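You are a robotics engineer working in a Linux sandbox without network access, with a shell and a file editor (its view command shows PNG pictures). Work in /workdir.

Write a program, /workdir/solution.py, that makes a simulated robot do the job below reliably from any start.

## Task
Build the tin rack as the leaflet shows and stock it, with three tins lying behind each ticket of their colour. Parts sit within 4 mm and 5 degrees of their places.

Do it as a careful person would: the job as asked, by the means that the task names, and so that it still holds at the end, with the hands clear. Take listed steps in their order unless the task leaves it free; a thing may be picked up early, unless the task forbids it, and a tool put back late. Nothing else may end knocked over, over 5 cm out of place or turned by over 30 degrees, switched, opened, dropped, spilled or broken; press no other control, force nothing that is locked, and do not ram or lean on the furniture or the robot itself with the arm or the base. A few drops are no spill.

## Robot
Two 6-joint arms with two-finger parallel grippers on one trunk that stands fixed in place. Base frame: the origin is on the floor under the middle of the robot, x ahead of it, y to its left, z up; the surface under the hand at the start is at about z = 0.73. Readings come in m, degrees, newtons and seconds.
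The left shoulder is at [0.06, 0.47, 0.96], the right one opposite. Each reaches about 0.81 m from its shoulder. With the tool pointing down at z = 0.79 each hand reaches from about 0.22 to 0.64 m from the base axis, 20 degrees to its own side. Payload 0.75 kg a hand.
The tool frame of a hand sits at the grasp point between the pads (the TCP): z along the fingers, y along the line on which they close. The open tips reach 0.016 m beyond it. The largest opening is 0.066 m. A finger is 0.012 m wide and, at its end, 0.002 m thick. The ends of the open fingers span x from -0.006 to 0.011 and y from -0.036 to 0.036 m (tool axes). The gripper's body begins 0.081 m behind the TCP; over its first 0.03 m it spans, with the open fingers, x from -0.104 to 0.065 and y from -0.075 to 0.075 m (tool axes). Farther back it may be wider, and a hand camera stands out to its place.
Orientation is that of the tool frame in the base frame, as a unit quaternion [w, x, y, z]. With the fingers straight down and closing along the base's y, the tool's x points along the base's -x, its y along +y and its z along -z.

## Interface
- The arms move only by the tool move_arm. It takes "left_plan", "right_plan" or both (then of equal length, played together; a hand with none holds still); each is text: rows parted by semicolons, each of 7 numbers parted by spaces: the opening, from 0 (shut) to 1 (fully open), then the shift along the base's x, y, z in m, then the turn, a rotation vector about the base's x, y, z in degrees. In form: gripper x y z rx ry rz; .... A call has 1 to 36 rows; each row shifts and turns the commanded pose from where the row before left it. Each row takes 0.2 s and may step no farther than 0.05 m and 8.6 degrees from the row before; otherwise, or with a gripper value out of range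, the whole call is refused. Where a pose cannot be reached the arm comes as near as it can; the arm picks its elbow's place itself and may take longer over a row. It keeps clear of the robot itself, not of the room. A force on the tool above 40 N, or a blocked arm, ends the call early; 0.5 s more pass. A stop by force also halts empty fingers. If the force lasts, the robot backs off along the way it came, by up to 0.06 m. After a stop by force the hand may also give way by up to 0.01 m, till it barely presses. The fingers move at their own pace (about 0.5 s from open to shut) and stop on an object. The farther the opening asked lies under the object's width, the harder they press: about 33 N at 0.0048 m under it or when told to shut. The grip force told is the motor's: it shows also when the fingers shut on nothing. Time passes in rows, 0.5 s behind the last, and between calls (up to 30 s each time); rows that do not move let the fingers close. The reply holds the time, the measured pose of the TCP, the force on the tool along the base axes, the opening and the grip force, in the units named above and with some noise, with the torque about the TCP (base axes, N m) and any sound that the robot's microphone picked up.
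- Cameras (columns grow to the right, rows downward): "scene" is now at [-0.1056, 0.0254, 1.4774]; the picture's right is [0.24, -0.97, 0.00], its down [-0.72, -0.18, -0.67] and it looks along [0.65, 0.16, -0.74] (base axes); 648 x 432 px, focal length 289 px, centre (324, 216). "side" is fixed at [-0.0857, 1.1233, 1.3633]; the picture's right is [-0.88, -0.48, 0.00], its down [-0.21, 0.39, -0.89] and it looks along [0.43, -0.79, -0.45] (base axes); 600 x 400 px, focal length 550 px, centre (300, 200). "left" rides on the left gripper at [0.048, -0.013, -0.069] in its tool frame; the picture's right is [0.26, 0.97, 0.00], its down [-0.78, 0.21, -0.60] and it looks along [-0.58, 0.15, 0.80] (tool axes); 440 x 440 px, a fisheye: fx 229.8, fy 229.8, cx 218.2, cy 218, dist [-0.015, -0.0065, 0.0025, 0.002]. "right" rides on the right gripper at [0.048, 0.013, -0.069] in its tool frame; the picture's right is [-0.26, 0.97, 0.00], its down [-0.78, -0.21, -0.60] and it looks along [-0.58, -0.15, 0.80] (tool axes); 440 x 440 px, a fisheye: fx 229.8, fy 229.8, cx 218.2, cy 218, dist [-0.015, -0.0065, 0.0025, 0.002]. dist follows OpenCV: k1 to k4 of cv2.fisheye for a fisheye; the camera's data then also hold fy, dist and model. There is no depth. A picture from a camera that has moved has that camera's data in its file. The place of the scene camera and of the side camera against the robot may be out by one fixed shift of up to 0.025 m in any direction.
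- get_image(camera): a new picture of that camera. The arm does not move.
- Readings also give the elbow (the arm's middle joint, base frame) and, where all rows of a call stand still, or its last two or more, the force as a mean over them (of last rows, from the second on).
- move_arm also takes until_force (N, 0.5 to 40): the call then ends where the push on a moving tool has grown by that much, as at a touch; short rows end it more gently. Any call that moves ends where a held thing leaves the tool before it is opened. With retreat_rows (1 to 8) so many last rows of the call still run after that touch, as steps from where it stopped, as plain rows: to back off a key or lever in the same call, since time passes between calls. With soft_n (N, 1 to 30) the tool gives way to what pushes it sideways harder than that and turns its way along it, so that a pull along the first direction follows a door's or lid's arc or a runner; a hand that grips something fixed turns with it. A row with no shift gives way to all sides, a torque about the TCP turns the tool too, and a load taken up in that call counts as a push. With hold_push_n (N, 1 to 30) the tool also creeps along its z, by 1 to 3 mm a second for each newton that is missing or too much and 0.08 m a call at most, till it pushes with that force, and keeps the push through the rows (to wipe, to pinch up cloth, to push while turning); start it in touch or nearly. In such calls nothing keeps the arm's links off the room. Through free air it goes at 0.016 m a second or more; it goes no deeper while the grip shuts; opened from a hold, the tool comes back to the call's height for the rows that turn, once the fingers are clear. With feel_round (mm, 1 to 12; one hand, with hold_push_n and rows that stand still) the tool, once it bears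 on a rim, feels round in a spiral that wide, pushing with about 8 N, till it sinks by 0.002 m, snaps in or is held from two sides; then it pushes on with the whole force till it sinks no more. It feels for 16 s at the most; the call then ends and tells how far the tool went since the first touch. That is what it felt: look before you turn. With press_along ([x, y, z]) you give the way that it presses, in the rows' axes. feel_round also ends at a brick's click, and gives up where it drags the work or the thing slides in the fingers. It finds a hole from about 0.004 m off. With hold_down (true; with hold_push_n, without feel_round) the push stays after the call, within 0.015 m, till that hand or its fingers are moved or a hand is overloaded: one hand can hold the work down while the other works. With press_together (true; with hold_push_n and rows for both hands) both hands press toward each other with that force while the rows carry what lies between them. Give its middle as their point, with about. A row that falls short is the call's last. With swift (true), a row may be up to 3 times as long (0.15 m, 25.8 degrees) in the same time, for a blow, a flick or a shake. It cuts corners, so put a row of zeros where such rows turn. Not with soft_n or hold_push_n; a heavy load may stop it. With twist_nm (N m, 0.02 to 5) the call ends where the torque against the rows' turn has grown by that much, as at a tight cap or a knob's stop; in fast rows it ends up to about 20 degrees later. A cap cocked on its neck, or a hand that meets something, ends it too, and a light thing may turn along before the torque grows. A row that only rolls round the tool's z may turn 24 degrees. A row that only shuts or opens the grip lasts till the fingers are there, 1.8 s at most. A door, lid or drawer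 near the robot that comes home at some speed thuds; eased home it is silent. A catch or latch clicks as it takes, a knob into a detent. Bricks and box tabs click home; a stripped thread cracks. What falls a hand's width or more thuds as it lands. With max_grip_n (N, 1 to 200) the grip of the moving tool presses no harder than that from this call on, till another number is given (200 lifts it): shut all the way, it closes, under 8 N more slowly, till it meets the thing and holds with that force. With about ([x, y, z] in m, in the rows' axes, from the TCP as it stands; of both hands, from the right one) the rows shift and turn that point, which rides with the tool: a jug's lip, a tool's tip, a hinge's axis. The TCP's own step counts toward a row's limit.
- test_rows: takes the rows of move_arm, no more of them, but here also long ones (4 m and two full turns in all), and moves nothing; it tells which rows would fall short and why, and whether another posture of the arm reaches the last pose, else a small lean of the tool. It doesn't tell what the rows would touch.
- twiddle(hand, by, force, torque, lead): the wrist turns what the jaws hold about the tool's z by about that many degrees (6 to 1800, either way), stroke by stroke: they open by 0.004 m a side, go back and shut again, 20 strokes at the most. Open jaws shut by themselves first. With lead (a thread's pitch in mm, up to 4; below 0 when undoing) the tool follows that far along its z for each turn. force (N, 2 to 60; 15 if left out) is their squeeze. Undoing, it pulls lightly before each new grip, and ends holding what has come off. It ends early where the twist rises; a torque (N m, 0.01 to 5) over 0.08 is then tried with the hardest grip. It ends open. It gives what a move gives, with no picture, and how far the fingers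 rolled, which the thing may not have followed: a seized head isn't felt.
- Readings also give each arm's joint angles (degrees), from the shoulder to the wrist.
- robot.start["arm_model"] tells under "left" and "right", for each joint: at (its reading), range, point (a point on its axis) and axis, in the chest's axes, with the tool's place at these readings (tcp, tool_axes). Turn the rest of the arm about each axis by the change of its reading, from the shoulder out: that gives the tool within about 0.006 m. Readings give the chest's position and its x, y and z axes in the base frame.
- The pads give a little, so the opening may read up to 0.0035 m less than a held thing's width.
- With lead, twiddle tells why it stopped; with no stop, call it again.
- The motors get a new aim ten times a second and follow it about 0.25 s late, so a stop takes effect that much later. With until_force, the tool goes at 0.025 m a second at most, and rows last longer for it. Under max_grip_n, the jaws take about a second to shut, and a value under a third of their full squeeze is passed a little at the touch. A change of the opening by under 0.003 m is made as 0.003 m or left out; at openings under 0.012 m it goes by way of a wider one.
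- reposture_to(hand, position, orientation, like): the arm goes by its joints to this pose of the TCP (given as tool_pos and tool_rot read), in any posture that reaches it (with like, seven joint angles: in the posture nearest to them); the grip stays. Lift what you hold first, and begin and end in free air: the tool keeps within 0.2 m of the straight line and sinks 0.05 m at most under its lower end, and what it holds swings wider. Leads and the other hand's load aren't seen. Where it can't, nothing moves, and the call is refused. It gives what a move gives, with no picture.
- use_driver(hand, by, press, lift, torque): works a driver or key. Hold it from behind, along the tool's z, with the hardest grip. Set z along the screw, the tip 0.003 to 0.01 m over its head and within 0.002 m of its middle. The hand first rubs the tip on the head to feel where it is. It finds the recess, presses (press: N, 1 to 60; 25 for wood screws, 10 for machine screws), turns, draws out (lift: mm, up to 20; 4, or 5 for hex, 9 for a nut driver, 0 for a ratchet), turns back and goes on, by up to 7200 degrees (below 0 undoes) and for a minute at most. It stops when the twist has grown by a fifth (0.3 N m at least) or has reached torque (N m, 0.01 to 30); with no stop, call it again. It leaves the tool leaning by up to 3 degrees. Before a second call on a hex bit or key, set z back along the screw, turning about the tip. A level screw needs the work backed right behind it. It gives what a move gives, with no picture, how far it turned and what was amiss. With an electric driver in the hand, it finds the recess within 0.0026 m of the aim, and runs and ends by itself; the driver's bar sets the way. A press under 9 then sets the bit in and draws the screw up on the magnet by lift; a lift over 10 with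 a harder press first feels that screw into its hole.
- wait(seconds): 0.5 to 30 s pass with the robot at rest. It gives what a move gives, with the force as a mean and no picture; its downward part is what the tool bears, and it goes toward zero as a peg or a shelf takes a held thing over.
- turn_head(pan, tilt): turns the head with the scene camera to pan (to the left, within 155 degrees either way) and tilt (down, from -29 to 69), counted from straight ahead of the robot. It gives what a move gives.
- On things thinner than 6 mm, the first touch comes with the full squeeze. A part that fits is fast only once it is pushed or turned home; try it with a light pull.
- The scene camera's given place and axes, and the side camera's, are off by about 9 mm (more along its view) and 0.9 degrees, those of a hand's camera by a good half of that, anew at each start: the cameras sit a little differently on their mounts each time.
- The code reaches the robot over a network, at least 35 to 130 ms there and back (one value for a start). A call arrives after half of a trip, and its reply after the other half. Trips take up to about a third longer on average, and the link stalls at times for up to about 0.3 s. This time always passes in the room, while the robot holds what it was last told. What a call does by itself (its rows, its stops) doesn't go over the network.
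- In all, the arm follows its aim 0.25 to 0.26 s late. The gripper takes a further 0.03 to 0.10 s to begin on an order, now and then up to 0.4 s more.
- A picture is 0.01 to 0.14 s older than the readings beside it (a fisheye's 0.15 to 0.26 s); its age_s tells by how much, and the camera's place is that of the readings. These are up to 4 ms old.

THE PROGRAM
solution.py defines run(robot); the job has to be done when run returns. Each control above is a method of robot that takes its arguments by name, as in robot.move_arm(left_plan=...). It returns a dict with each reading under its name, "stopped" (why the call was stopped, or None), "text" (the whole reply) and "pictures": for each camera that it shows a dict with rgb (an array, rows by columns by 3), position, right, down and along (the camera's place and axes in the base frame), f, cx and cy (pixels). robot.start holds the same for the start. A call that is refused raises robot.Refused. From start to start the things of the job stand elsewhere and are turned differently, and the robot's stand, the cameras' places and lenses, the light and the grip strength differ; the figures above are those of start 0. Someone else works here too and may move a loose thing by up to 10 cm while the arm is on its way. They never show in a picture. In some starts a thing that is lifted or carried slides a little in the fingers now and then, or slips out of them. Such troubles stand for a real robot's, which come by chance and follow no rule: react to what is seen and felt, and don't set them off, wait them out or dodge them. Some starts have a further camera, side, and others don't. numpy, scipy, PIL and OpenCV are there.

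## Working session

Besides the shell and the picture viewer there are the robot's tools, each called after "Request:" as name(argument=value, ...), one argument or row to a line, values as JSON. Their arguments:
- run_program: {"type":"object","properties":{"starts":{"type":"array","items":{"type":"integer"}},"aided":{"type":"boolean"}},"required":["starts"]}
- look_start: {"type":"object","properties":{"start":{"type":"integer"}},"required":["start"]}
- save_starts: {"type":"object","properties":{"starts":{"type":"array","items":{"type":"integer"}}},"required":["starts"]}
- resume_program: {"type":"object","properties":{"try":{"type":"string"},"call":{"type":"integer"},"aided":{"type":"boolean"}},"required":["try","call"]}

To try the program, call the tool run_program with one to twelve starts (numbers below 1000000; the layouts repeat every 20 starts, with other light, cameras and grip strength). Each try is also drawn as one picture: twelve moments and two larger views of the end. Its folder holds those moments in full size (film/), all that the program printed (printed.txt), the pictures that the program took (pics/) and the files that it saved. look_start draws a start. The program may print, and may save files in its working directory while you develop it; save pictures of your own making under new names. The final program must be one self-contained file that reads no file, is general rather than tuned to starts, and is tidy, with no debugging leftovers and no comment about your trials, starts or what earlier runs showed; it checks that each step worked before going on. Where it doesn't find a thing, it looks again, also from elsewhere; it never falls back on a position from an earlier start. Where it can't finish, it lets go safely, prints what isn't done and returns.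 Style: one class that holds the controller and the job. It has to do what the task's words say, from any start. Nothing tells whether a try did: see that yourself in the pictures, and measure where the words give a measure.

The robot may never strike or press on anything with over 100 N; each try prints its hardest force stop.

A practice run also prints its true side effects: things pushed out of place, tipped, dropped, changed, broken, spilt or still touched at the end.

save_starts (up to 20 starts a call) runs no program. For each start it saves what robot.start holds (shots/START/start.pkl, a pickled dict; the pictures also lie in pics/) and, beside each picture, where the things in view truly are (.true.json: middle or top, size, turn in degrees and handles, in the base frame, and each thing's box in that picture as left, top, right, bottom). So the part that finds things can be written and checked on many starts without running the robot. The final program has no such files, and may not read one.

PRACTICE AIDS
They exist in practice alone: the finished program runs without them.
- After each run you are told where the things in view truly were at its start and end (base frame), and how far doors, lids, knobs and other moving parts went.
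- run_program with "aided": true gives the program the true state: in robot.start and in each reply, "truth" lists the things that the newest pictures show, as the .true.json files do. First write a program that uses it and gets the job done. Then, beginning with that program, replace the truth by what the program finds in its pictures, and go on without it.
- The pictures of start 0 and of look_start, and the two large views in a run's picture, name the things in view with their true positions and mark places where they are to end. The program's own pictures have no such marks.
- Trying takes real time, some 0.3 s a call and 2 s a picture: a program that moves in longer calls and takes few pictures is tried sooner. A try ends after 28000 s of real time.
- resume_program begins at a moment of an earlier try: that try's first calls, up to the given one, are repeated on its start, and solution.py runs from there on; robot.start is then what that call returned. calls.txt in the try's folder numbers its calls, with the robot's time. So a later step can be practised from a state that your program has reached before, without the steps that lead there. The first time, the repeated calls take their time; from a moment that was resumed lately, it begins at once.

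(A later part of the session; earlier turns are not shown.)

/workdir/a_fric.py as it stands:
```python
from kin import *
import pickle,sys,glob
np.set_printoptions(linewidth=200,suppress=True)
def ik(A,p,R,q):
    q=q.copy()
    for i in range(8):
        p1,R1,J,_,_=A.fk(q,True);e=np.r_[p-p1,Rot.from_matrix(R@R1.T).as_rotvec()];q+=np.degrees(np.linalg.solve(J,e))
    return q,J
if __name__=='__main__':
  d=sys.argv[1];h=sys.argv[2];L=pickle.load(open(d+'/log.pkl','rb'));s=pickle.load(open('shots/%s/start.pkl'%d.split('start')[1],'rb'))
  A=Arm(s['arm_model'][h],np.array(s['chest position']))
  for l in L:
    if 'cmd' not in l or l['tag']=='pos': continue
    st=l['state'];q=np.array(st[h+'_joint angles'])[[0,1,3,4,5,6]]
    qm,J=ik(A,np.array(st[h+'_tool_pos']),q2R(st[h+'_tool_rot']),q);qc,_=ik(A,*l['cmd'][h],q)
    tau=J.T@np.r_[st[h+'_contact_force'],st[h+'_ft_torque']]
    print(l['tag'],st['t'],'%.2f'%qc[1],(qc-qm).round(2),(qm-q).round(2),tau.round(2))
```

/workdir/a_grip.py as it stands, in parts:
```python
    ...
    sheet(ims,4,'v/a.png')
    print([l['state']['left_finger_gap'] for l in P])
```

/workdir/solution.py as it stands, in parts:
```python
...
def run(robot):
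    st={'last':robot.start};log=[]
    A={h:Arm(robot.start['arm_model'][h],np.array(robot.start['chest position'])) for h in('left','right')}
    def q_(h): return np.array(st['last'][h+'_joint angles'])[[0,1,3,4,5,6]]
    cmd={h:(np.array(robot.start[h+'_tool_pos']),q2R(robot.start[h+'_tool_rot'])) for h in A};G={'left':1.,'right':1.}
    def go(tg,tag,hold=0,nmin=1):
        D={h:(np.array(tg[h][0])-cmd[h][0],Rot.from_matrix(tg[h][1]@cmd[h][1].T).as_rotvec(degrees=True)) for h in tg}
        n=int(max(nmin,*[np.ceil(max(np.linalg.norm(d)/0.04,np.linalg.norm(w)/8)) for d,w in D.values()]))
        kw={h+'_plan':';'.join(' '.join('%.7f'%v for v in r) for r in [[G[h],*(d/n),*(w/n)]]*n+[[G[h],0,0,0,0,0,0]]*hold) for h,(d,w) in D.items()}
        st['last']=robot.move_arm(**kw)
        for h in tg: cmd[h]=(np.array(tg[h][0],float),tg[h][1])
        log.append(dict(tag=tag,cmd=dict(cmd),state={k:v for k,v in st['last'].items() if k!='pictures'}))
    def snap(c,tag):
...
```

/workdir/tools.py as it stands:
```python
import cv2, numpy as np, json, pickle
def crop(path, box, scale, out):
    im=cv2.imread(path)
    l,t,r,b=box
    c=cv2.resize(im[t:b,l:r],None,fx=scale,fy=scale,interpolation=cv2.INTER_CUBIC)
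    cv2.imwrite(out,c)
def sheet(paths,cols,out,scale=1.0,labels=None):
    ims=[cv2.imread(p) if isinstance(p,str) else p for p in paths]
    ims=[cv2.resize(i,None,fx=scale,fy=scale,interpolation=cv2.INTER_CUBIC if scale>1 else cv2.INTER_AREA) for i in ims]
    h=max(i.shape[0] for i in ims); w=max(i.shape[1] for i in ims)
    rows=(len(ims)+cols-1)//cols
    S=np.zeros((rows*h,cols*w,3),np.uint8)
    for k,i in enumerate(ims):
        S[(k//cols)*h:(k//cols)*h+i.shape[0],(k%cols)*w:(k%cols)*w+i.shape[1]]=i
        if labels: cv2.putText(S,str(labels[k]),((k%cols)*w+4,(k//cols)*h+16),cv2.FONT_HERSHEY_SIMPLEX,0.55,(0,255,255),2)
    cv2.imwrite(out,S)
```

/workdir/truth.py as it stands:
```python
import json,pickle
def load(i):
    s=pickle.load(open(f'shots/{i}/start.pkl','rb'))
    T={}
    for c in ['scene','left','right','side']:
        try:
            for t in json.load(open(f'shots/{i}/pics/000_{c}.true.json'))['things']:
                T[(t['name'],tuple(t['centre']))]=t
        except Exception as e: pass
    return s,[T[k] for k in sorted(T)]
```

```bash
cd /workdir && python a_fric.py runs/004_start2 left | cut -c1-175 | sed 's/\[ /[/g; s/  */ /g' ; python - <<'E'
from truth import *
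import numpy as np
for i in range(20):
    s,T=load(i)
    b=[t for t in T if 'base' in t['name']][0];r=min([t for t in T if t['name']=='ramp'],key=lambda t:t['centre'][0]);n=[t for t in T if ' tin' in t['name'] and 'base' not in t['name']]
    c=np.mean([t['centre'] for t in n],0)
    print(i,'base',b['centre'][:2],b['yaw']+90,'ramp',r['centre'][:2],'tins',c[:2].round(3),n[0]['yaw']+90,len(n),'side' in s['pictures'],s['head pan, tilt'])
E
```

```text
joint 2.5 20.80 [-0.05 -0.07 -0.15 0.13 0.55 0.08] [0.05 0.07 -0.05 0.07 0.05 -0.08] [-0.06 -0.25 -0.33 -0.02 -0.14 0.02]
joint 3.4 20.30 [-0.45 -0.54 -0.1 0.8 0.29 -0.16] [-0.05 0.04 -0. -0.1 0.01 0.06] [0.75 0.14 -0.61 0.01 -0.56 -0.1 ]
joint 4.2 19.80 [-0.25 -1.02 -0.06 0.39 0.44 0.16] [-0.05 0.02 -0.04 0.11 0.06 -0.16] [0.56 0.32 -2.07 -0.18 -1.54 -0.03]
joint 5.1 19.30 [-0.46 -1.08 -0.01 0.79 0.31 0.08] [0.06 -0.02 0.01 -0.09 -0.01 0.02] [0.79 0.57 -1.75 -0.11 -1.44 -0.07]
joint 5.9 18.80 [-0.36 -0.99 -0.07 0.69 0.32 -0.12] [-0.04 -0.01 -0.03 0.01 -0.02 0.02] [0.35 0.84 -0.66 -0.06 -0.83 -0.07]
joint 6.7 18.30 [-0.59 -0.92 0.04 0.57 -0.03 0.14] [-0.01 0.02 -0.04 0.03 0.13 -0.14] [0.76 0.28 -1.84 -0.2 -1.39 -0.13]
joint 7.6 18.20 [-0.57 -0.75 -0.45 0.73 0.41 -0.37] [-0.03 -0.05 -0.05 -0.03 -0.01 -0.03] [0.47 0.67 -1.28 -0.11 -1.1 -0.08]
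joint 8.4 18.10 [-0.5 -0.74 -0.47 0.74 0.4 -0.14] [-0. 0.04 -0.03 0.06 0. -0.16] [0.41 0.37 -2.22 -0.16 -1.53 0.02]
joint 9.1 18.00 [-0.61 -0.72 -0.44 0.9 0.33 -0.17] [0.01 -0.08 0.04 -0. -0.03 -0.03] [0.62 0.47 -1.85 -0.1 -1.45 -0.03]
joint 9.9 17.95 [-0.5 -0.78 -0.4 0.49 0.3 -0.26] [0.05 0.03 0.05 -0.04 -0.05 0.11] [0.8 0.24 -1.08 0.14 -0.91 0.02]
joint 10.7 17.90 [-0.54 -0.8 -0.36 0.59 0.25 -0.09] [0.04 0. -0.04 -0.09 -0.05 -0.01] [0.6 0.4 -2.18 -0.11 -1.56 -0.03]
joint 11.4 18.20 [-0.19 -0.42 -0.68 0.61 -0.07 -0.51] [-0.01 0.02 -0.02 0.09 -0.03 -0.09] [-0.07 0.47 0.43 0.04 0.12 -0.04]
joint 12.2 18.50 [0.1 -0.11 -0.97 0.59 0.22 -0.39] [-0. 0.01 -0.03 0.01 -0.02 -0.11] [-0.3 0.78 1.53 0.18 0.78 -0.01]
joint 13.0 18.80 [0.28 0.17 -1. 0.36 0.02 -0.49] [-0.08 0.03 -0. 0.04 -0.12 -0.01] [-0.37 0.12 1.63 0.14 1.09 0.05]
joint 13.8 19.10 [0.18 0.46 -1.22 0.7 0.43 -0.75] [0.02 0.04 0.02 -0.1 -0.03 0.05] [-0.67 0.04 1.01 0.09 0.74 0.1 ]
joint 14.5 19.40 [0.33 0.6 -1.21 0.38 0.24 -0.36] [-0.03 0. 0.01 0.02 -0.04 -0.14] [-0.44 0.2 2.15 0.29 1.37 0.07]
joint 15.4 19.70 [0.38 0.36 -0.78 0.13 -0.14 -0.2 ] [0.02 0.04 -0.12 0.07 0.04 -0. ] [-0.43 0.14 1.91 0.27 1.25 0.12]
joint 16.2 20.00 [0.4 0.69 -1.19 0.57 0.72 -0.51] [-0. 0.01 0.09 -0.07 -0.12 0.01] [-1.04 0.01 1.26 0. 0.96 0.08]
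joint 16.9 20.30 [0.33 0.65 -1.27 0.37 0.69 -0.5 ] [-0.03 -0.05 0.07 0.13 -0.09 -0.2 ] [-0.71 -0.24 0.99 0.07 0.82 0.11]
joint 17.7 20.60 [0.42 0.51 -1.12 0.24 0.38 -0.4 ] [-0.02 0.09 -0.08 -0.04 0.12 0. ] [-0.62 0.68 2.27 0.31 1.29 0.1 ]
joint 18.6 20.90 [0.32 0.44 -1.04 0.13 0.3 -0.32] [-0.02 0.06 -0.06 0.07 0.1 -0.08] [-0.82 0.29 2.26 0.24 1.44 0.12]
joint 19.3 21.20 [0.26 0.52 -1.31 0.76 0.51 -0.73] [0.04 -0.02 0.01 -0.06 -0.01 0.03] [-0.58 -0.57 1.2 0.1 1.07 0.05]
joint 20.1 21.50 [0.12 0.26 -0.93 0.71 0.14 -1. ] [-0.02 0.04 -0.07 -0.01 0.06 -0. ] [-0.7 0.11 2.14 0.22 1.33 0.03]
joint 20.8 21.80 [0.2 0.34 -1.08 0.47 0.46 -0.99] [-0. 0.06 -0.02 -0.07 0.04 0.09] [-1. -0.19 1.76 0.15 1.34 0.14]
joint 22.0 21.80 [0.22 0.35 -1.07 0.39 0.56 -0.94] [-0.02 0.05 -0.03 0.01 -0.06 0.04] [-1.07 0.2 2.08 0.16 1.4 0.11]
joint 23.2 21.80 [0.2 0.33 -1.02 0.38 0.52 -0.94] [-0. -0.03 0.02 0.02 -0.02 0.04] [-1.06 0.08 1.97 0.09 1.4 0.08]
joint 24.2 19.30 [-0.66 -0.66 -0.55 0.9 0.56 -0.49] [-0.04 -0.04 0.05 0. -0.06 -0.11] [0.85 0.12 -2.19 -0.19 -1.55 -0.13]
joint 25.4 21.80 [-0.03 0.52 -1.32 0.36 0.44 -0.81] [0.03 0.08 -0.18 0.04 0.16 0.01] [-0.99 -0.11 1.9 0.17 1.41 0.13]
joint 26.2 20.30 [-0.59 -0.84 -0.84 1.09 1.15 -0.71] [-0.01 -0.06 0.04 0.01 -0.05 -0.09] [0.34 0.31 -2.11 -0.31 -1.52 -0.09]
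joint 27.3 21.80 [-0.12 0.43 -1.45 0.51 0.55 -0.81] [0.02 -0.03 -0.05 0.09 0.05 -0.09] [-0.53 0.61 2.3 0.3 1.32 0.09]
z 28.1 21.06 [-0.66 -0.3 -1.24 0.89 0.78 -0.67] [-0.01 -0.04 -0.07 0.01 0.05 0.06] [0.39 0.97 0.95 0.11 0.2 -0.11]
z 28.9 20.22 [-0.55 -0.91 -1.46 0.72 0.88 -0.84] [-0.02 0.03 -0.04 0.07 0.02 -0.08] [0.34 1.83 0.96 0.32 -0.12 0.04]
z 29.6 19.43 [-0.55 -1.09 -1.38 0.77 0.91 -0.76] [-0.02 0.02 -0.17 -0.04 0.09 -0.04] [0.12 1.27 0.6 0.19 -0.15 0.07]
z 30.4 19.43 [-0.52 -1.04 -1.41 0.7 1.01 -0.7 ] [-0.06 -0.02 -0.05 0.04 -0.01 -0.1 ] [0.19 2.28 1.17 0.31 -0.15 0.04]
z 31.1 19.82 [-0.56 -0.66 -0.93 0.56 0.5 -0.42] [-0.01 0.08 -0.09 0.01 0.15 0.06] [0.6 0.49 -1.12 0.03 -0.86 -0.03]
z 31.9 20.22 [-0.55 -0.19 -0.62 0.53 0.5 -0.27] [0.08 0.01 0.02 -0.03 0.1 0.04] [0.29 -0.3 -1.38 -0.11 -0.74 -0.04]
z 32.7 20.64 [-0.39 0.23 -0.54 0.46 0.66 -0.02] [0.02 0.01 0.04 0.04 0. -0.05] [0.48 -0.63 -0.66 0.01 -0.2 -0.04]
z 33.5 21.06 [-0.36 0.53 -0.58 0.5 0.55 -0.19] [-0.01 0.03 -0.03 0.01 -0.02 -0.03] [0.44 -1.51 -1.17 -0.09 -0.18 -0.02]
z 34.2 21.50 [-0.36 0.42 -0.3 0.44 0.39 -0.09] [-0.01 0.07 -0.04 0.06 0.11 0.04] [0.57 -1.76 -1.26 -0.05 -0.19 -0.01]
z 35.0 21.95 [-0.33 0.54 -0.31 0.4 0.31 -0.02] [-0.04 0.01 -0.07 0.08 0.07 -0.06] [0.31 -1.08 -0.82 -0.07 -0.08 -0.04]
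0 base [0.511, 0.097] -2.0 ramp [0.36, 0.417] tins [ 0.437 -0.211] -2.0 9 True [14.1, 47.7]
1 base [0.437, 0.041] 4.0 ramp [0.31, 0.367] tins [ 0.386 -0.292] -2.0 9 True [6.7, 44.3]
2 base [0.544, 0.149] 0.0 ramp [0.36, 0.467] tins [ 0.438 -0.16 ] -2.0 9 True [12.9, 54.5]
3 base [0.482, 0.048] -2.0 ramp [0.31, 0.367] tins [ 0.385 -0.261] 0.0 9 True [12.3, 52.2]
4 base [0.501, 0.048] -2.0 ramp [0.36, 0.367] tins [ 0.426 -0.253] -1.0 9 True [-4.4, 50.5]
5 base [0.452, 0.027] -6.0 ramp [0.31, 0.367] tins [ 0.387 -0.289] -3.0 9 True [-3.4, 46.2]
6 base [0.466, -0.054] -2.0 ramp [0.31, 0.267] tins [ 0.39  -0.367] -1.0 9 True [-11.4, 59.0]
7 base [0.56, -0.002] -1.0 ramp [0.41, 0.317] tins [ 0.49  -0.312] -1.0 9 True [-0.5, 43.3]
8 base [0.489, 0.031] 1.0 ramp [0.31, 0.367] tins [ 0.388 -0.271] 2.0 9 True [3.1, 44.9]
9 base [0.525, 0.09] 0.0 ramp [0.36, 0.417] tins [ 0.429 -0.213] -4.0 9 True [3.4, 41.7]
10 base [0.448, 0.032] -6.0 ramp [0.31, 0.367] tins [ 0.377 -0.277] 0.0 9 True [10.1, 50.4]
11 base [0.512, 0.143] 0.0 ramp [0.36, 0.467] tins [ 0.427 -0.172] -2.0 9 True [10.7, 56.6]
12 base [0.514, 0.147] 2.0 ramp [0.36, 0.467] tins [ 0.435 -0.167] 3.0 9 True [20.4, 42.8]
13 base [0.477, 0.014] -2.0 ramp [0.31, 0.367] tins [ 0.387 -0.295] -1.0 9 True [4.8, 58.9]
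14 base [0.483, 0.04] 4.0 ramp [0.31, 0.367] tins [ 0.387 -0.271] 2.0 9 True [9.9, 60.8]
15 base [0.526, 0.031] -1.0 ramp [0.36, 0.367] tins [ 0.429 -0.271] -2.0 9 True [7.0, 59.2]
16 base [0.537, 0.101] 0.0 ramp [0.36, 0.417] tins [ 0.444 -0.215] 0.0 9 True [1.9, 50.1]
17 base [0.488, 0.032] 0.0 ramp [0.31, 0.367] tins [ 0.385 -0.288] -1.0 9 True [1.4, 48.3]
18 base [0.435, 0.039] -1.0 ramp [0.31, 0.367] tins [ 0.393 -0.28 ] 0.0 9 True [5.3, 50.5]
19 base [0.447, 0.04] -2.0 ramp [0.31, 0.367] tins [ 0.379 -0.265] -2.0 9 True [1.1, 50.3]
```

```bash
mkdir -p /workdir/src && cd /workdir && cat > src/10_geometry.py <<'E'
"""Builds the tin rack and stocks it, with two arms and their cameras."""
from types import SimpleNamespace

import cv2
import numpy as np
from scipy.spatial import ConvexHull
from scipy.spatial.transform import Rotation

MM = 1e-3
DEG = np.pi / 180
HANDS = ("left", "right")
OTHER = {"left": "right", "right": "left"}


# ---------------------------------------------------------------- rigid motions

def shift(x=0.0, y=0.0, z=0.0):
    """A translation; the arguments may be arrays."""
    x, y, z = np.broadcast_arrays(x, y, z)
    T = np.broadcast_to(np.eye(4), x.shape + (4, 4)).copy()
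    T[..., 0, 3], T[..., 1, 3], T[..., 2, 3] = x, y, z
    return T


def turn(axis, angle):
    """A rotation about the axis 0, 1 or 2; the angle may be an array."""
    angle = np.asarray(angle, float)
    i, j = (axis + 1) % 3, (axis + 2) % 3
    T = np.broadcast_to(np.eye(4), angle.shape + (4, 4)).copy()
    T[..., i, i] = T[..., j, j] = np.cos(angle)
    T[..., j, i] = np.sin(angle)
    T[..., i, j] = -np.sin(angle)
    return T


def inv(T):
    out = T.copy()
    out[..., :3, :3] = np.swapaxes(T[..., :3, :3], -1, -2)
    out[..., :3, 3] = -(out[..., :3, :3] @ T[..., :3, 3:])[..., 0]
    return out


def apply(T, points):
    return np.asarray(points) @ np.swapaxes(T[..., :3, :3], -1, -2) + (
        T[:3, 3] if T.ndim == 2 else T[..., None, :3, 3])


def to_pose(step):
    """The pose made of a shift and a rotation vector."""
    T = shift(*step[:3])
    T[:3, :3] = Rotation.from_rotvec(step[3:]).as_matrix()
    return T


def to_step(T):
    return np.r_[T[:3, 3], Rotation.from_matrix(T[:3, :3]).as_rotvec()]


def difference(A, B):
    """Shift and rotation vector, in the outer axes, that take pose A to pose B."""
    return np.r_[B[:3, 3] - A[:3, 3], Rotation.from_matrix(B[:3, :3] @ A[:3, :3].T).as_rotvec()]


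def blend(A, B, share):
    step = difference(A, B) * share
    T = to_pose(step) @ A
    T[:3, 3] = A[:3, 3] + step[:3]
    return T


def unit(v):
    v = np.asarray(v, float)
    return v / (np.linalg.norm(v, axis=-1, keepdims=True) + 1e-12)


# ---------------------------------------------------------------- the arms

UPPER_ARM = (0.06, 0.3)
FOREARM = 0.3
WRIST_TO_TCP = 0.1997
JOINT_AXES = (2, 1, 1, 2, 1, 2)
JOINT_PLAY = np.array([0.38, 0.62, 0.42, 0.2, 0.2, 0.25]) * DEG
JOINT_SAG = np.array([0.0, -0.2, -0.65, 0.0, 0.0, 0.0]) * DEG
FULL_GAP = 0.066


def links(shoulder, q):
    """The frames after each of the six joints; the last one is the tool's."""
    q = np.asarray(q)
    steps = (shift(*shoulder), np.eye(4), shift(UPPER_ARM[0], 0, UPPER_ARM[1]),
             shift(z=FOREARM), np.eye(4), shift(z=WRIST_TO_TCP))
    frames, T = [], np.eye(4)
    for j, axis in enumerate(JOINT_AXES):
        T = T @ steps[j] @ turn(axis, q[..., j])
        frames.append(T)
    return frames


def forward(shoulder, q):
    return links(shoulder, q)[-1]


def jacobian(shoulder, q):
    """Shift and turn of the tool, in the base axes, for a turn of each joint."""
    frames = links(shoulder, q)
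    axes = np.array([T[:3, axis] for T, axis in zip(frames, JOINT_AXES)])
    levers = frames[-1][:3, 3] - np.array([T[:3, 3] for T in frames])
    return np.vstack([np.cross(axes, levers).T, axes.T])


def inverse(shoulder, T):
    """Joint angles with the elbow up and the wrist bent down, and the wrist's distance."""
    d = T[..., :3, 3] - WRIST_TO_TCP * T[..., :3, 2] - shoulder
    reach = np.linalg.norm(d, axis=-1)
    a, b, offset = np.hypot(*UPPER_ARM), FOREARM, np.arctan2(*UPPER_ARM)
    bend = np.arccos(np.clip((reach ** 2 - a * a - b * b) / (2 * a * b), -1, 1))
    q1 = np.arctan2(d[..., 1], d[..., 0])
    q2 = (np.arctan2(np.hypot(d[..., 0], d[..., 1]), d[..., 2]) - offset
          - np.arctan2(b * np.sin(bend), a + b * np.cos(bend)))
    q3 = offset + bend
    W = inv(turn(2, q1) @ turn(1, q2 + q3)) @ T
    q4 = np.arctan2(W[..., 1, 2], W[..., 0, 2])
    q5 = np.arccos(np.clip(W[..., 2, 2], -1, 1))
    q6 = np.arctan2(W[..., 2, 1], -W[..., 2, 0])
    return np.stack([q1, q2, q3, q4, q5, q6], -1), reach


def hand_pose(position, yaw=0.0, pitch=0.0, roll=0.0):
    """A tool pose with the fingers down, then leant back, leant sideways and turned (degrees)."""
    return (shift(*position) @ turn(2, yaw * DEG) @ turn(0, roll * DEG)
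            @ turn(1, (180 - pitch) * DEG))
E
cat > src/x_show.py <<'E'

import pickle
class X:
    def __init__(s,robot):
        s.r=robot;s.last=robot.start;s.log=[];s.arm={}
        chest=np.array(robot.start['chest position']);k=[0,1,3,4,5,6]
        cal={'left':[0.21,-0.37,0.65,0.53,-2.35,-0.42],'right':[-0.66,-1.4,1.08,2.36,-0.83,3.41]}
        for h in HANDS:
            m=robot.start['arm_model'][h];a=SimpleNamespace(shoulder=np.array(m['point'][1])+chest);s.arm[h]=a
            q=inverse(a.shoulder,s.read(h))[0]
            a.sign=np.sign(np.sum(jacobian(a.shoulder,q)[3:].T*np.array(m['axis'])[k],1))
            a.dq=np.array(cal[h])*DEG*a.sign;a.cmd=q.copy();a.bias=JOINT_SAG.copy();a.g=1.;a.side=np.zeros(6)
    def read(s,h):
        q=s.last[h+'_tool_rot'];T=shift(*s.last[h+'_tool_pos']);T[:3,:3]=Rotation.from_quat(np.roll(q,-1)).as_matrix();return T
    def q(s,h):
        a=s.arm[h];q=np.array(s.last[h+'_joint angles'])[[0,1,3,4,5,6]]*DEG*a.sign
        J=jacobian(a.shoulder,q)/np.array([1e-4]*3+[1e-3]*3)[:,None];e=difference(forward(a.shoulder,q),s.read(h))/np.array([1e-4]*3+[1e-3]*3)
        return q+np.linalg.solve(J.T@J+np.eye(6)/(0.05*DEG)**2,J.T@e)
    def tool(s,h): a=s.arm[h];return forward(a.shoulder,s.q(h)+a.dq)
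    def go(s,h,T,g=None,line=False,speed=1.,hold=0,tag='',**kw):
        a=s.arm[h];q0=s.q(h);q1,reach=inverse(a.shoulder,T);q1=q1-a.dq
        if g is not None:a.g=g
        d=q1-q0;side=np.where(abs(d)>0.08*DEG,np.sign(d),0)
        off=a.bias+side*JOINT_PLAY
        T0=s.tool(h);e=difference(T0,T)
        n=int(np.ceil(max(np.linalg.norm(e[:3])/0.03,np.linalg.norm(e[3:])/(6*DEG),abs(d).max()/(6*DEG))/speed))+1
        u=np.arange(1,n+1)/n;u=0.5*u+0.25*(1-np.cos(np.pi*u))
        Q=[(inverse(a.shoulder,blend(T0,T,t))[0]-a.dq if line else q0+d*t)+off for t in u]
        Q+=[Q[-1]]*hold;rows=[];P=forward(a.shoulder,a.cmd)
        for q in Q:
            N=forward(a.shoulder,q);e=difference(P,N);m=int(np.ceil(max(np.linalg.norm(e[:3])/0.049,np.linalg.norm(e[3:])/(8.5*DEG),1e-9)));P=N
            rows+=[[a.g,*(e[:3]/m),*(e[3:]/DEG/m)]]*m
        while rows:
            s.last=s.r.move_arm(**{h+'_plan':';'.join(' '.join('%.7f'%v for v in r) for r in rows[:36])},**kw);rows=rows[36:]
        a.cmd=Q[-1];qn=s.q(h);moved=abs(qn-q0)>0.12*DEG
        s.log.append(dict(tag=tag,h=h,cmd=a.cmd,q0=q0,q=qn,goal=q1,bias=a.bias.copy(),state={k:v for k,v in s.last.items() if k!='pictures'}))
        if not tag.startswith('!'): a.bias=np.where(moved,0.3*a.bias+0.7*(a.cmd-qn-np.sign(qn-q0)*JOINT_PLAY),a.bias)
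        e=difference(T,s.tool(h))
        print(h[0],tag,'%.3f'%reach,(e[:3]*1e3).round(1),(e[3:]/DEG).round(1),s.last[h+'_contact_force'],s.last[h+'_finger_gap'],s.last['stopped'])
    def grip(s,h,g,**kw):
        s.arm[h].g=g;s.last=s.r.move_arm(**{h+'_plan':'%f 0 0 0 0 0 0'%g},**kw);print('grip',s.last[h+'_finger_gap'],s.last[h+'_finger_force'],s.last['t'])
    def snap(s,c,tag):
        s.log.append(dict(tag=tag,cam=c,pic=s.r.get_image(camera=c)['pictures'][c],state={k:v for k,v in s.last.items() if k!='pictures'}))
def run(robot):
    s=X(robot);L,R='left','right';H=hand_pose
    try:
        for h,y in((L,0.25),(R,-0.2)):
            T=H((0.36,y,0.98));q=Rotation.from_matrix(T[:3,:3]).as_quat()
            s.last=robot.reposture_to(hand=h,position=[float(v) for v in T[:3,3]],orientation=[float(v) for v in np.roll(q,1)])
            s.arm[h].cmd=inverse(s.arm[h].shoulder,T)[0];print(s.last['text'][:200],difference(T,s.read(h)).round(4))
        for d in(0.596,0.600,0.603,0.605):
            T=H((0.06+np.sqrt(d*d-0.22**2),0.25,0.7603));e=difference(forward(s.arm[L].shoulder,s.arm[L].cmd),T)
            print(d,robot.test_rows(left_plan='1 %f %f %f 0 0 0'%tuple(e[:3]))['text'][:300])
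        def pick(h,T,g,up=0.09):
            U=shift(z=up)@T;s.go(h,U,g,tag='pre');s.go(h,shift(z=0.04)@T,line=True,tag='pre2');s.go(h,shift(z=0.04)@T,tag='fix');s.snap(h,'pre')
            s.go(h,T,line=True,tag='down');s.go(h,T,tag='fix');s.snap(h,'at');s.grip(h,0);s.snap(h,'shut');s.go(h,shift(z=0.12)@T,line=True,tag='lift');s.snap(h,'held')
        def back(h,T,g):
            s.go(h,shift(z=0.12)@T,tag='back');s.go(h,shift(z=0.03)@T,line=True,tag='b2');s.go(h,shift(z=0.03)@T,tag='fix');s.go(h,shift(z=0.03)@T,tag='fix')
            s.go(h,T,line=True,speed=0.4,tag='!b3');s.grip(h,g);s.go(h,shift(z=0.1)@T,line=True,tag='up');s.snap(h,'left there')
        # ramp
        T=H((0.31,0.367-0.0125,0.734+0.031),-90);pick(L,T,1)
        s.go(L,H((0.40,0.12,0.95)),tag='show');s.snap(L,'held')
        for x,z in((0.32,0.90),(0.47,0.90),(0.40,0.87)):
            s.go(R,H((x,0.03,z),90,65),tag='look');s.snap(R,'ramp')
        s.go(L,H((0.40,0.2,0.95),90),tag='show');s.go(R,H((0.40,0.03,0.90),90,65),tag='look');s.snap(R,'ramp end')
        s.go(R,H((0.36,-0.10,0.95),60,50),tag='away');s.go(L,H((0.36,0.28,0.95),0),tag='via')
        back(L,T,1)
        # divider
        T=H((0.31+0.2173,0.367-0.0167-0.015,0.744+0.062),-90);pick(L,T,0.33)
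        s.go(L,H((0.40,0.10,0.98)),tag='show');s.snap(L,'held')
        for x,z in((0.32,0.90),(0.43,0.90),(0.38,0.87)):
            s.go(R,H((x,0.04,z),90,65),tag='look');s.snap(R,'div')
        s.go(L,H((0.40,0.20,0.98),90),tag='show');s.go(R,H((0.40,0.03,0.89),90,65),tag='look');s.snap(R,'div end')
        s.go(R,H((0.36,-0.10,0.95),60,50),tag='away');s.go(L,H((0.40,0.28,0.98),0),tag='via')
        back(L,T,0.33)
        # ticket
        T=H((0.388,0.227,0.734+0.036+0.004));pick(L,T,0.3)
        s.go(L,H((0.40,0.09,0.95)),tag='show');s.snap(L,'held')
        s.go(R,H((0.40,0.04,0.92),90,65),tag='look');s.snap(R,'ticket')
        s.go(R,H((0.36,-0.10,0.95),60,50),tag='away')
        back(L,T,0.3)
        # is the base loose?
        s.go(L,H((0.40,0.125,0.85),0,20),0,tag='pre');s.snap('scene','before');s.go(L,H((0.40,0.125,0.757),0,20),line=True,tag='in');s.go(L,H((0.40,0.125,0.757),0,20),tag='in')
        for x in(0.35,0.335,0.325,0.315,0.305): s.go(L,H((x,0.12,0.757),0,20),line=True,tag='!drag')
        s.go(L,H((0.35,0.125,0.87),0,20),line=True,tag='out');s.snap('scene','after')
    finally:
        pickle.dump(s.log,open('log.pkl','wb'))
E
cat src/10_geometry.py src/x_show.py > solution.py && python - <<'E'
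from solution import *
from truth import load
s,T=load(1)
class Rb: start=s
x=X(Rb)
for h in HANDS: print(x.arm[h].sign,x.q(h)/DEG,s[h+'_joint angles'],difference(forward(x.arm[h].shoulder,x.q(h)),x.read(h)))
print(hand_pose((0,0,0),90,65).round(2))
for T in (hand_pose((0.32,0.03,0.9),90,65),hand_pose((0.47,0.03,0.9),90,65),hand_pose((0.36,-0.1,0.95),60,50)): q,r=inverse(x.arm['right'].shoulder,T);print(q/DEG,r)
for T in (hand_pose((0.4,0.2,0.95),90),hand_pose((0.31,0.35,0.76),-90)): q,r=inverse(x.arm['left'].shoulder,T);print(q/DEG,r)
E
```

```text
[-1.  1.  1. -1.  1. -1.] [-5.30625630e+01  2.25946651e+01  7.10518322e+01  2.81365116e-03
  8.77476592e+01 -5.28147267e+01] [53.0, 22.6, 0.0, 71.0, 0.0, 87.7, 52.8] [-6.11998825e-05  1.80013729e-05 -2.24886030e-07  5.53195567e-04
 -6.30446160e-04  3.17917544e-04]
[1. 1. 1. 1. 1. 1.] [51.14226684 11.87742889 79.27800786 -0.09297642 90.13726633 50.90613189] [51.1, 11.9, 0.0, 79.2, -0.1, 90.1, 50.9] [-8.00728082e-05 -5.65311840e-05 -2.95664559e-05  5.62381352e-04
 -9.30312094e-04 -1.30736249e-04]
[[-0.   -1.    0.    0.  ]
 [-0.42  0.    0.91  0.  ]
 [-0.91  0.   -0.42  0.  ]
 [ 0.    0.    0.    1.  ]]
[  50.83884292   28.78743697  105.56824033  108.28404437   37.06846179
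 -131.48756448] 0.41227388178010826
[  37.90103492   45.46516784   73.07588699   81.62740839   46.29003913
 -106.47182055] 0.5200382232086779
[ 46.76491588   4.4875865  121.46177942  64.78558746  11.17778446
 -72.95695053] 0.34692974142389826
[-3.84515808e+01  1.69499354e+01  8.84914643e+01  5.70080361e-15
  7.45586003e+01 -1.28451581e+02] 0.47363084781293546
[-2.56313153e+01  1.70809765e+01  1.36877920e+02 -1.44100471e-14
  2.60411035e+01  6.43686847e+01] 0.277175359655219
```

```bash
cd /workdir && sed -i 's/H((0.36,-0.10,0.95),60,50)/H((0.38,-0.15,0.97),40,20)/g; s/H((0.40,0.04,0.92),90,65)/H((0.40,0.02,0.92),90,65)/; s/0\.757/0.754/g' src/x_show.py && cat src/10_geometry.py src/x_show.py > solution.py
```

```text
(no output)
```

Request:
run_program(
  starts=[1],
)

```text
start 1: the program ran to its end; ended at 155 s after 105 calls; force stops 0; side effects: none; picture: runs/005_start1/film.png
truly, at the start (base frame, m): tin rack base middle [0.437, 0.041, 0.738], turned -86.0 degrees; ramp middle [0.31, 0.367, 0.763], turned 180.0 degrees; tomato ticket middle [0.388, 0.227, 0.752], turned 0.0 degrees; small tomato puree tin middle [0.386, -0.292, 0.761], turned -92.0 degrees; small tomato puree tin middle [0.306, -0.199, 0.761], turned -92.0 degrees; small tomato puree tin middle [0.467, -0.385, 0.761], turned -92.0 degrees; ramp middle [0.388, 0.367, 0.763], turned 180.0 degrees; peas ticket middle [0.466, 0.227, 0.752], turned 0.0 degrees; small garden pea tin middle [0.299, -0.379, 0.761], turned -92.0 degrees; small garden pea tin middle [0.474, -0.205, 0.761], turned -92.0 degrees; small garden pea tin middle [0.39, -0.202, 0.761], turned -92.0 degrees; ramp middle [0.466, 0.367, 0.763], turned 180.0 degrees; milk ticket middle [0.31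, 0.227, 0.752], turned 0.0 degrees; small milk tin middle [0.47, -0.295, 0.761], turned -92.0 degrees; small milk tin middle [0.383, -0.382, 0.761], turned -92.0 degrees; small milk tin middle [0.302, -0.289, 0.761], turned -92.0 degrees
truly, at the end (base frame, m): tin rack base middle [0.424, 0.043, 0.738], turned -84.0 degrees; ramp middle [0.305, 0.369, 0.763], turned 180.0 degrees; tomato ticket middle [0.385, 0.227, 0.752], turned 0.0 degrees; small tomato puree tin middle [0.386, -0.292, 0.761], turned -92.0 degrees; small tomato puree tin middle [0.306, -0.199, 0.761], turned -92.0 degrees; small tomato puree tin middle [0.467, -0.385, 0.761], turned -92.0 degrees; ramp middle [0.388, 0.367, 0.763], turned 180.0 degrees; peas ticket middle [0.466, 0.227, 0.752], turned 0.0 degrees; small garden pea tin middle [0.299, -0.379, 0.761], turned -92.0 degrees; small garden pea tin middle [0.474, -0.205, 0.761], turned -92.0 degrees; small garden pea tin middle [0.39, -0.202, 0.761], turned -92.0 degrees; ramp middle [0.466, 0.367, 0.763], turned 180.0 degrees; milk ticket middle [0.31, 0.227, 0.752], turned 0.0 degrees; small milk tin middle [0.47, -0.295, 0.761], turned -92.0 degrees; small milk tin middle [0.383, -0.382, 0.761], turned -92.0 degrees; small milk tin middle [0.302, -0.289, 0.761], turned -92.0 degrees
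 -1.5 -0.1] [-0.   0.1 -0. ] [-0.4, -0.6, -4.6] 0.066 None
r away 0.432 [-1.3  0.1  3.2] [0.2 0.  0.2] [6.2, 4.9, -0.3] 0.066 None
l via 0.447 [-1.  -0.9  1.6] [-0.5 -0.2  0.3] [3.3, -4.8, -0.4] 0.0049 None
l back 0.514 [-0.9  3.2 -1.5] [0.6 0.6 0. ] [-9.0, 2.4, -1.6] 0.0049 None
l b2 0.492 [ 0.3 -1.4  0.6] [-0.2 -0.2 -0.1] [1.4, 0.0, 2.1] 0.0049 None
l fix 0.492 [-1.4  0.5  0.3] [ 0.2  0.4 -0.2] [-6.6, 2.9, -1.0] 0.0049 None
l fix 0.492 [ 0.4 -1.6  0.5] [-0.4 -0.2  0.1] [-2.5, 0.0, -0.1] 0.0049 None
l !b3 0.488 [ 2.6 -0.8  1.4] [ 0.  -0.4 -0.1] [1.2, -0.7, 3.3] 0.0049 None
grip 0.0219 0.0 107.2
l up 0.508 [ 0.2 -0.2 -1.1] [ 0.1 -0.  -0. ] [-1.8, 0.5, -4.2] 0.0219 None
l pre 0.421 [ 1.3 -1.7  1.6] [-0.4 -0.1 -0.2] [7.8, -4.3, -1.5] 0.019 None
l pre2 0.412 [ 0.9 -0.1  2.8] [-0.1 -0.3 -0.1] [0.3, -0.3, 2.2] 0.019 None
l fix 0.412 [ 1.  -0.3  1. ] [-0.1 -0.3 -0.1] [-1.1, 0.7, 2.3] 0.019 None
l down 0.408 [ 0.2  0.7 -0.6] [ 0.1  0.1 -0. ] [0.6, -0.3, 3.2] 0.019 None
l fix 0.408 [ 0.9 -0.1 -0.7] [-0.  -0.1  0.1] [0.2, -0.1, -2.9] 0.019 None
grip 0.0009 32.9 119.1
l lift 0.429 [-1.2  0.6 -1.9] [0.  0.2 0.2] [-0.4, -0.9, -4.2] 0.0009 None
l show 0.544 [-0.1  2.6 -0.6] [0.5 0.3 0.1] [-7.2, 9.5, -1.7] 0.0009 None
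r look 0.462 [ 2.6 -1.3 -1.6] [-0.8  0.1 -0.6] [-5.7, -5.2, 2.9] 0.066 None
r away 0.432 [-3.4  1.7 -1. ] [-0.   0.8  0.6] [5.3, 6.0, -0.8] 0.066 None
l back 0.429 [ 1.8 -2.2  0.5] [-0.  -0.1  0.5] [6.7, -5.7, -1.8] 0.0009 None
l b2 0.410 [-0.5 -0.4  0.2] [-0.4 -0.1 -0.2] [1.2, -1.0, 2.0] 0.0009 None
l fix 0.410 [ 0.8  0.2 -0.3] [ 0.1  0.  -0.2] [-4.7, 4.2, 1.3] 0.0009 None
l fix 0.410 [ 1.1  0.7 -0.2] [ 0.1 -0.2  0.3] [7.0, -4.6, -3.8] 0.0009 None
l !b3 0.408 [-1.1 -0.6  0.5] [-0.1  0.1  0.3] [1.4, -0.1, 2.5] 0.0009 None
grip 0.0197 0.1 141.6
l up 0.424 [ 0.2  0.6 -0.5] [ 0.1  0.1 -0.1] [-1.4, 0.2, -4.3] 0.0197 None
l pre 0.446 [-1.7 -1.8  1.6] [-0.2  0.3  0.1] [-3.1, 5.6, 1.4] 0.0 None
l in 0.439 [0.  0.9 0.4] [-0.4  0.2  0. ] [-1.2, -1.5, 2.8] 0.0 None
l in 0.439 [-0.4  0.8 -0.1] [0.3 0.  0.2] [-3.1, 6.6, 2.8] 0.0 None
l !drag 0.415 [ 0.2 -1.5 -0.9] [-0.3  0.  -0.4] [3.9, -5.1, -4.3] 0.0 None
l !drag 0.407 [ 1.9  1.6 -0.2] [-0.2 -0.2 -0.1] [4.6, -5.2, -4.3] 0.0 None
l !drag 0.402 [7.  2.2 2.3] [-0.3 -0.5  0.4] [7.8, -6.0, -3.8] 0.0 None
l !drag 0.397 [8.  1.6 4.3] [-0.6 -0.7  0.9] [7.1, -3.7, -0.6] 0.0 None
l !drag 0.392 [13.8  1.4  4.4] [-1.2 -0.9  1.5] [9.1, -2.8, 2.7] 0.0 None
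l out 0.421 [-0.2  0.2 -2.4] [ 0.  -0.1  0.4] [-0.5, -0.2, -4.9] 0.0 None
```

```bash
cd /workdir && head -c 5200 runs/005_start1/printed.txt && python -c "
import pickle,cv2
from tools import *
L=[l for l in pickle.load(open('runs/005_start1/log.pkl','rb')) if 'pic' in l]
print([(i,l['tag'],l['cam'][0]) for i,l in enumerate(L)])
def sh(ix,o): sheet([cv2.rotate(cv2.cvtColor(L[i]['pic']['rgb'],cv2.COLOR_RGB2BGR),cv2.ROTATE_180) for i in ix],4,o,1.0,ix)
sh([0,1,2,4,5,6,7,8,10,11,12,14],'v/a.png');sh([15,16,17,18,19,20,21,22,24,25,26,9],'v/b.png')
"
```

```text
t: 1.4
left_tool_pos: [0.3591, 0.2488, 0.9712]
left_tool_rot: [-0.01, -0.001, 1.0, 0.008]
left_contact_force: [5.5, -4.8, 0.8]
left_ft_torque: [0.06, 0.08, 0.1]
left_finger_gap: 0.066
left_finger_forc [-0.0009 -0.0012 -0.0088  0.016   0.02    0.002 ]
t: 2.5
left_tool_pos: [0.3585, 0.2492, 0.9707]
left_tool_rot: [-0.01, 0.0, 1.0, 0.008]
left_contact_force: [5.3, -5.3, 0.2]
left_ft_torque: [0.09, 0.03, 0.11]
left_finger_gap: 0.066
left_finger_force: [-0.0004  0.0001 -0.0109 -0.022   0.022  -0.006 ]
0.596 every row is in reach
0.6 every row is in reach
0.603 left hand would fall short: row 1 (row 1: joint 2 at its end (1 is at the shoulder); short by 0.005 m and 0.0 degrees; no clear posture reaches the last pose from here; it does with the tool turned by [0.0, -15.0, 0.0] degrees about the base axes)
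0.605 left hand would fall short: row 1 (row 1: joint 2 at its end (1 is at the shoulder); short by 0.007 m and 0.0 degrees; no clear posture reaches the last pose from here; it does with the tool turned by [0.0, -15.0, 0.0] degrees about the base axes)
l pre 0.291 [ 1.8  0.3 -0.1] [ 0.2  0.  -0.1] [4.4, -3.1, -0.8] 0.066 None
l pre2 0.279 [ 0.3  0.4 -0.4] [0.1 0.2 0.2] [1.4, 0.8, 3.1] 0.066 None
l fix 0.279 [ 0.4 -1.1  0. ] [-0.2 -0.3 -0.1] [5.7, -1.6, -3.1] 0.066 None
l down 0.275 [-2.   0.2 -0.5] [ 0.   0.1 -0. ] [1.5, -1.3, 2.6] 0.066 None
l fix 0.275 [ 1.7 -1.4  1.3] [-0.  -0.1 -0.2] [-3.3, 0.9, 0.9] 0.066 None
grip 0.0495 33.3 13.0
l lift 0.302 [-1.3  1.2 -2.2] [0.  0.3 0.4] [-0.2, -0.3, -6.6] 0.0495 None
l show 0.523 [-1.3  0.1 -7.1] [ 0.9  0.9 -0.6] [-6.9, 8.5, -3.6] 0.0495 None
r look 0.412 [-0.   0.5 -9.3] [-0.7  0.4  0.1] [0.6, 1.2, 2.9] 0.066 None
r look 0.520 [ 1.3 -3.8 -3.5] [-0.2  0.1 -0.1] [-8.2, -6.5, 1.4] 0.066 None
r look 0.466 [-3.2  4.6 -4.4] [-0.5  0.5  0.5] [6.3, 6.1, -5.9] 0.066 None
l show 0.474 [ 0.7 -0.2 -2.1] [ 0.1  0.1 -0. ] [7.5, -6.7, -2.0] 0.0495 None
r look 0.467 [ 1.6 -1.7 -1.7] [-0.1 -0.3 -0.2] [5.9, 6.4, -3.8] 0.066 None
r away 0.432 [-3.1 -1.2  3.1] [0.1 0.3 0.2] [6.4, 5.0, 0.3] 0.066 None
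l via 0.402 [ 0.7 -0.3  3.3] [-0.4 -0.5  0.3] [6.3, -5.2, -2.2] 0.0495 None
l back 0.302 [0.6 0.  2. ] [-0.  -0.6  0.1] [4.9, -3.5, -3.2] 0.0495 None
l b2 0.277 [-1.   0.3 -1.8] [-0.1  0.3  0.3] [-1.2, -0.2, -0.7] 0.0495 None
l fix 0.277 [ 1.4 -0.6  1. ] [ 0.2 -0.1 -0.3] [0.0, 1.5, -6.4] 0.0495 None
l fix 0.277 [-0.5 -0.8 -0. ] [-0.1 -0.   0.1] [0.2, -2.3, -3.0] 0.0495 None
l !b3 0.275 [-0.7  0.7  1.3] [ 0.1 -0.1 -0.4] [0.0, -1.1, 7.6] 0.0495 None
grip 0.066 0.0 56.5
l up 0.294 [0.6 0.  1.8] [-0.1 -0.3 -0. ] [-0.8, -0.5, -4.5] 0.066 None
l pre 0.505 [-1.5  1.7 -4.4] [0.3 0.6 0. ] [-9.5, 0.7, -0.6] 0.0219 None
l pre2 0.494 [ 0.6  0.7 -0.1] [0.1 0.2 0.1] [1.4, -1.0, 2.4] 0.0219 None
l fix 0.494 [-0.1  0.  -2.7] [0. 0. 0.] [8.6, -2.3, -2.3] 0.0219 None
l down 0.488 [-0.3  0.8 -0.3] [ 0.2  0.  -0.1] [1.5, -1.0, 3.0] 0.0219 None
l fix 0.488 [ 0.5 -1.   1.2] [-0.2  0.   0.1] [-6.4, 2.0, -0.1] 0.0219 None
grip 0.0049 33.2 66.5
l lift 0.514 [ 0.   0.5 -5.3] [ 0.2  0.5 -0. ] [-0.2, -0.1, -4.4] 0.0049 None
l show 0.548 [-1.7 -0.8 -0. ] [-0.4  0.1 -0.6] [-7.3, 8.5, -2.3] 0.0049 None
r look 0.420 [-0.5 -0.6 -1.1] [-0.4  0.3  0. ] [-0.4, -1.1, 2.4] 0.066 None
r look 0.496 [ 1.4 -1.6 -0.3] [ 0.1 -0.1 -0.4] [-7.2, -5.6, 2.3] 0.066 None
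r look 0.459 [-2.7  2.3 -2.5] [ 0.  -0.   0.3] [6.5, 7.0, -4.5] 0.066 None
l show 0.486 [2.  0.5 1.4] [ 0.  -0.5  0.2] [7.6, -6.9, 0.4] 0.0049 None
r look 0.466 [ 1.4 -1.5 -0.1] [-0.   0.1 -0. ] [-0.4, -0.6, -4.6] 0.066 None
r away 0.432 [-1.3  0.1  3.2] [0.2 0.  0.2] [6.2, 4.9, -0.3] 0.066 None
l via 0.447 [-1.  -0.9  1.6] [-0.5 -0.2  0.3] [3.3, -4.8, -0.4] 0.0049 None
l back 0.514 [-0.9  3.2 -1.5] [0.6 0.6 0. ] [-9.0, 2.4, -1.6] 0.0049 None
l b2 0.492 [ 0.3 -1.4  0.6] [-0.2 -0.2 -0.1] [1.4, 0.0, 2.1] 0.0049 None
l fix 0.492 [-1.4  0.5  0.3] [ 0.2  0.4 -0.2] [-6.6, 2.9, -1.0] 0.0049 None
l fix 0.492 [ 0.4 -1.6  0.5] [-0.4 -0.2  0.1] [-2.5, 0.0, -0.1] 0.0049 None
l !b3 0.488 [ 2.6 -0.8  1.4] [ 0.  -0.4 -0.1] [1.2, -0.7, 3.3] 0.0049 None
grip 0.0219 0.0 107.2
l up 0.508 [ 0.2 -0.2 -1.1] [ 0.1 -0.  -0. ] [-1.8, 0.5, -4.2] 0.0219 None
l pre 0.421 [ 1.3 -1.7  1.6] [-0.4 -0.1 -0.2] [7.8, -4.3, -1.5] 0.019 None
l pre2 0.412 [ 0.9 -0.1  2.8] [-0.1 -0.3 -0.1] [0.3, -0.3, 2.2] 0.019 None
l fix 0.412 [ 1.  -0.3  1. ] [-0.1 -0.3 -0.1] [-1.1, 0.7, 2.3] 0.019 None
l down 0.408 [ 0.2  0.7 -0.6] [ 0.1  0.1 -0. ] [0.6, -0.3, 3.2] 0.019 None
l fix 0.408 [ 0.9 -0.1 -0.7] [-0.  -0.1  0.1] [0.2, -0.1, -2.9] 0.019 None
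grip 0.0009 32.9 119.1
l lift 0.429 [-1.2  0.6 -1.9] [0.  0.2 0.2] [-0.4, -0.9, -4.2] 0.0009 None
l show 0.544 [-0.1  2.6 -0.6] [0.5 0.3 0.1] [-7.2, 9.5, -1.7] 0.0009 None
r look 0.462 [ 2.6 -1.3 -1.6] [-0.8  0.1 -0.6] [-5.7, -5.2, 2.9] 0.066 None
r away 0.432 [-3.4  1.7 -1. ] [-0.   0.8  0.6] [5.3, 6.0, -0.8] 0.066 None
l back 0.429 [ 1.8 -2.2  0.5] [-0.  -0.1  0.5] [6.7, -5.7, -1.8] 0.0009 None
l b2 0.410 [-0.5 -0.4  0.2] [-0.4 -0.1 -0.2] [1.2, -1.0, 2.0] 0.0009 None
l fix 0.410 [ 0.8  0.2 -0.3] [ 0.1  0.  -0.2] [-4.7, 4.2, 1.3] 0.0009 None
l fix 0.410 [ 1.1  0.7 -0.2] [ 0.1 -0.2  0.3] [7.0, -4.6, -3.8] 0.0009 None
l !b3 0.408 [-1.1 -0.6  0.5] [-0.1  0.1  0.3] [1.4, -0.1, 2.[(0, 'pre', 'l'), (1, 'at', 'l'), (2, 'shut', 'l'), (3, 'held', 'l'), (4, 'held', 'l'), (5, 'ramp', 'r'), (6, 'ramp', 'r'), (7, 'ramp', 'r'), (8, 'ramp end', 'r'), (9, 'left there', 'l'), (10, 'pre', 'l'), (11, 'at', 'l'), (12, 'shut', 'l'), (13, 'held', 'l'), (14, 'held', 'l'), (15, 'div', 'r'), (16, 'div', 'r'), (17, 'div', 'r'), (18, 'div end', 'r'), (19, 'left there', 'l'), (20, 'pre', 'l'), (21, 'at', 'l'), (22, 'shut', 'l'), (23, 'held', 'l'), (24, 'held', 'l'), (25, 'ticket', 'r'), (26, 'left there', 'l'), (27, 'before', 's'), (28, 'after', 's')]
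```

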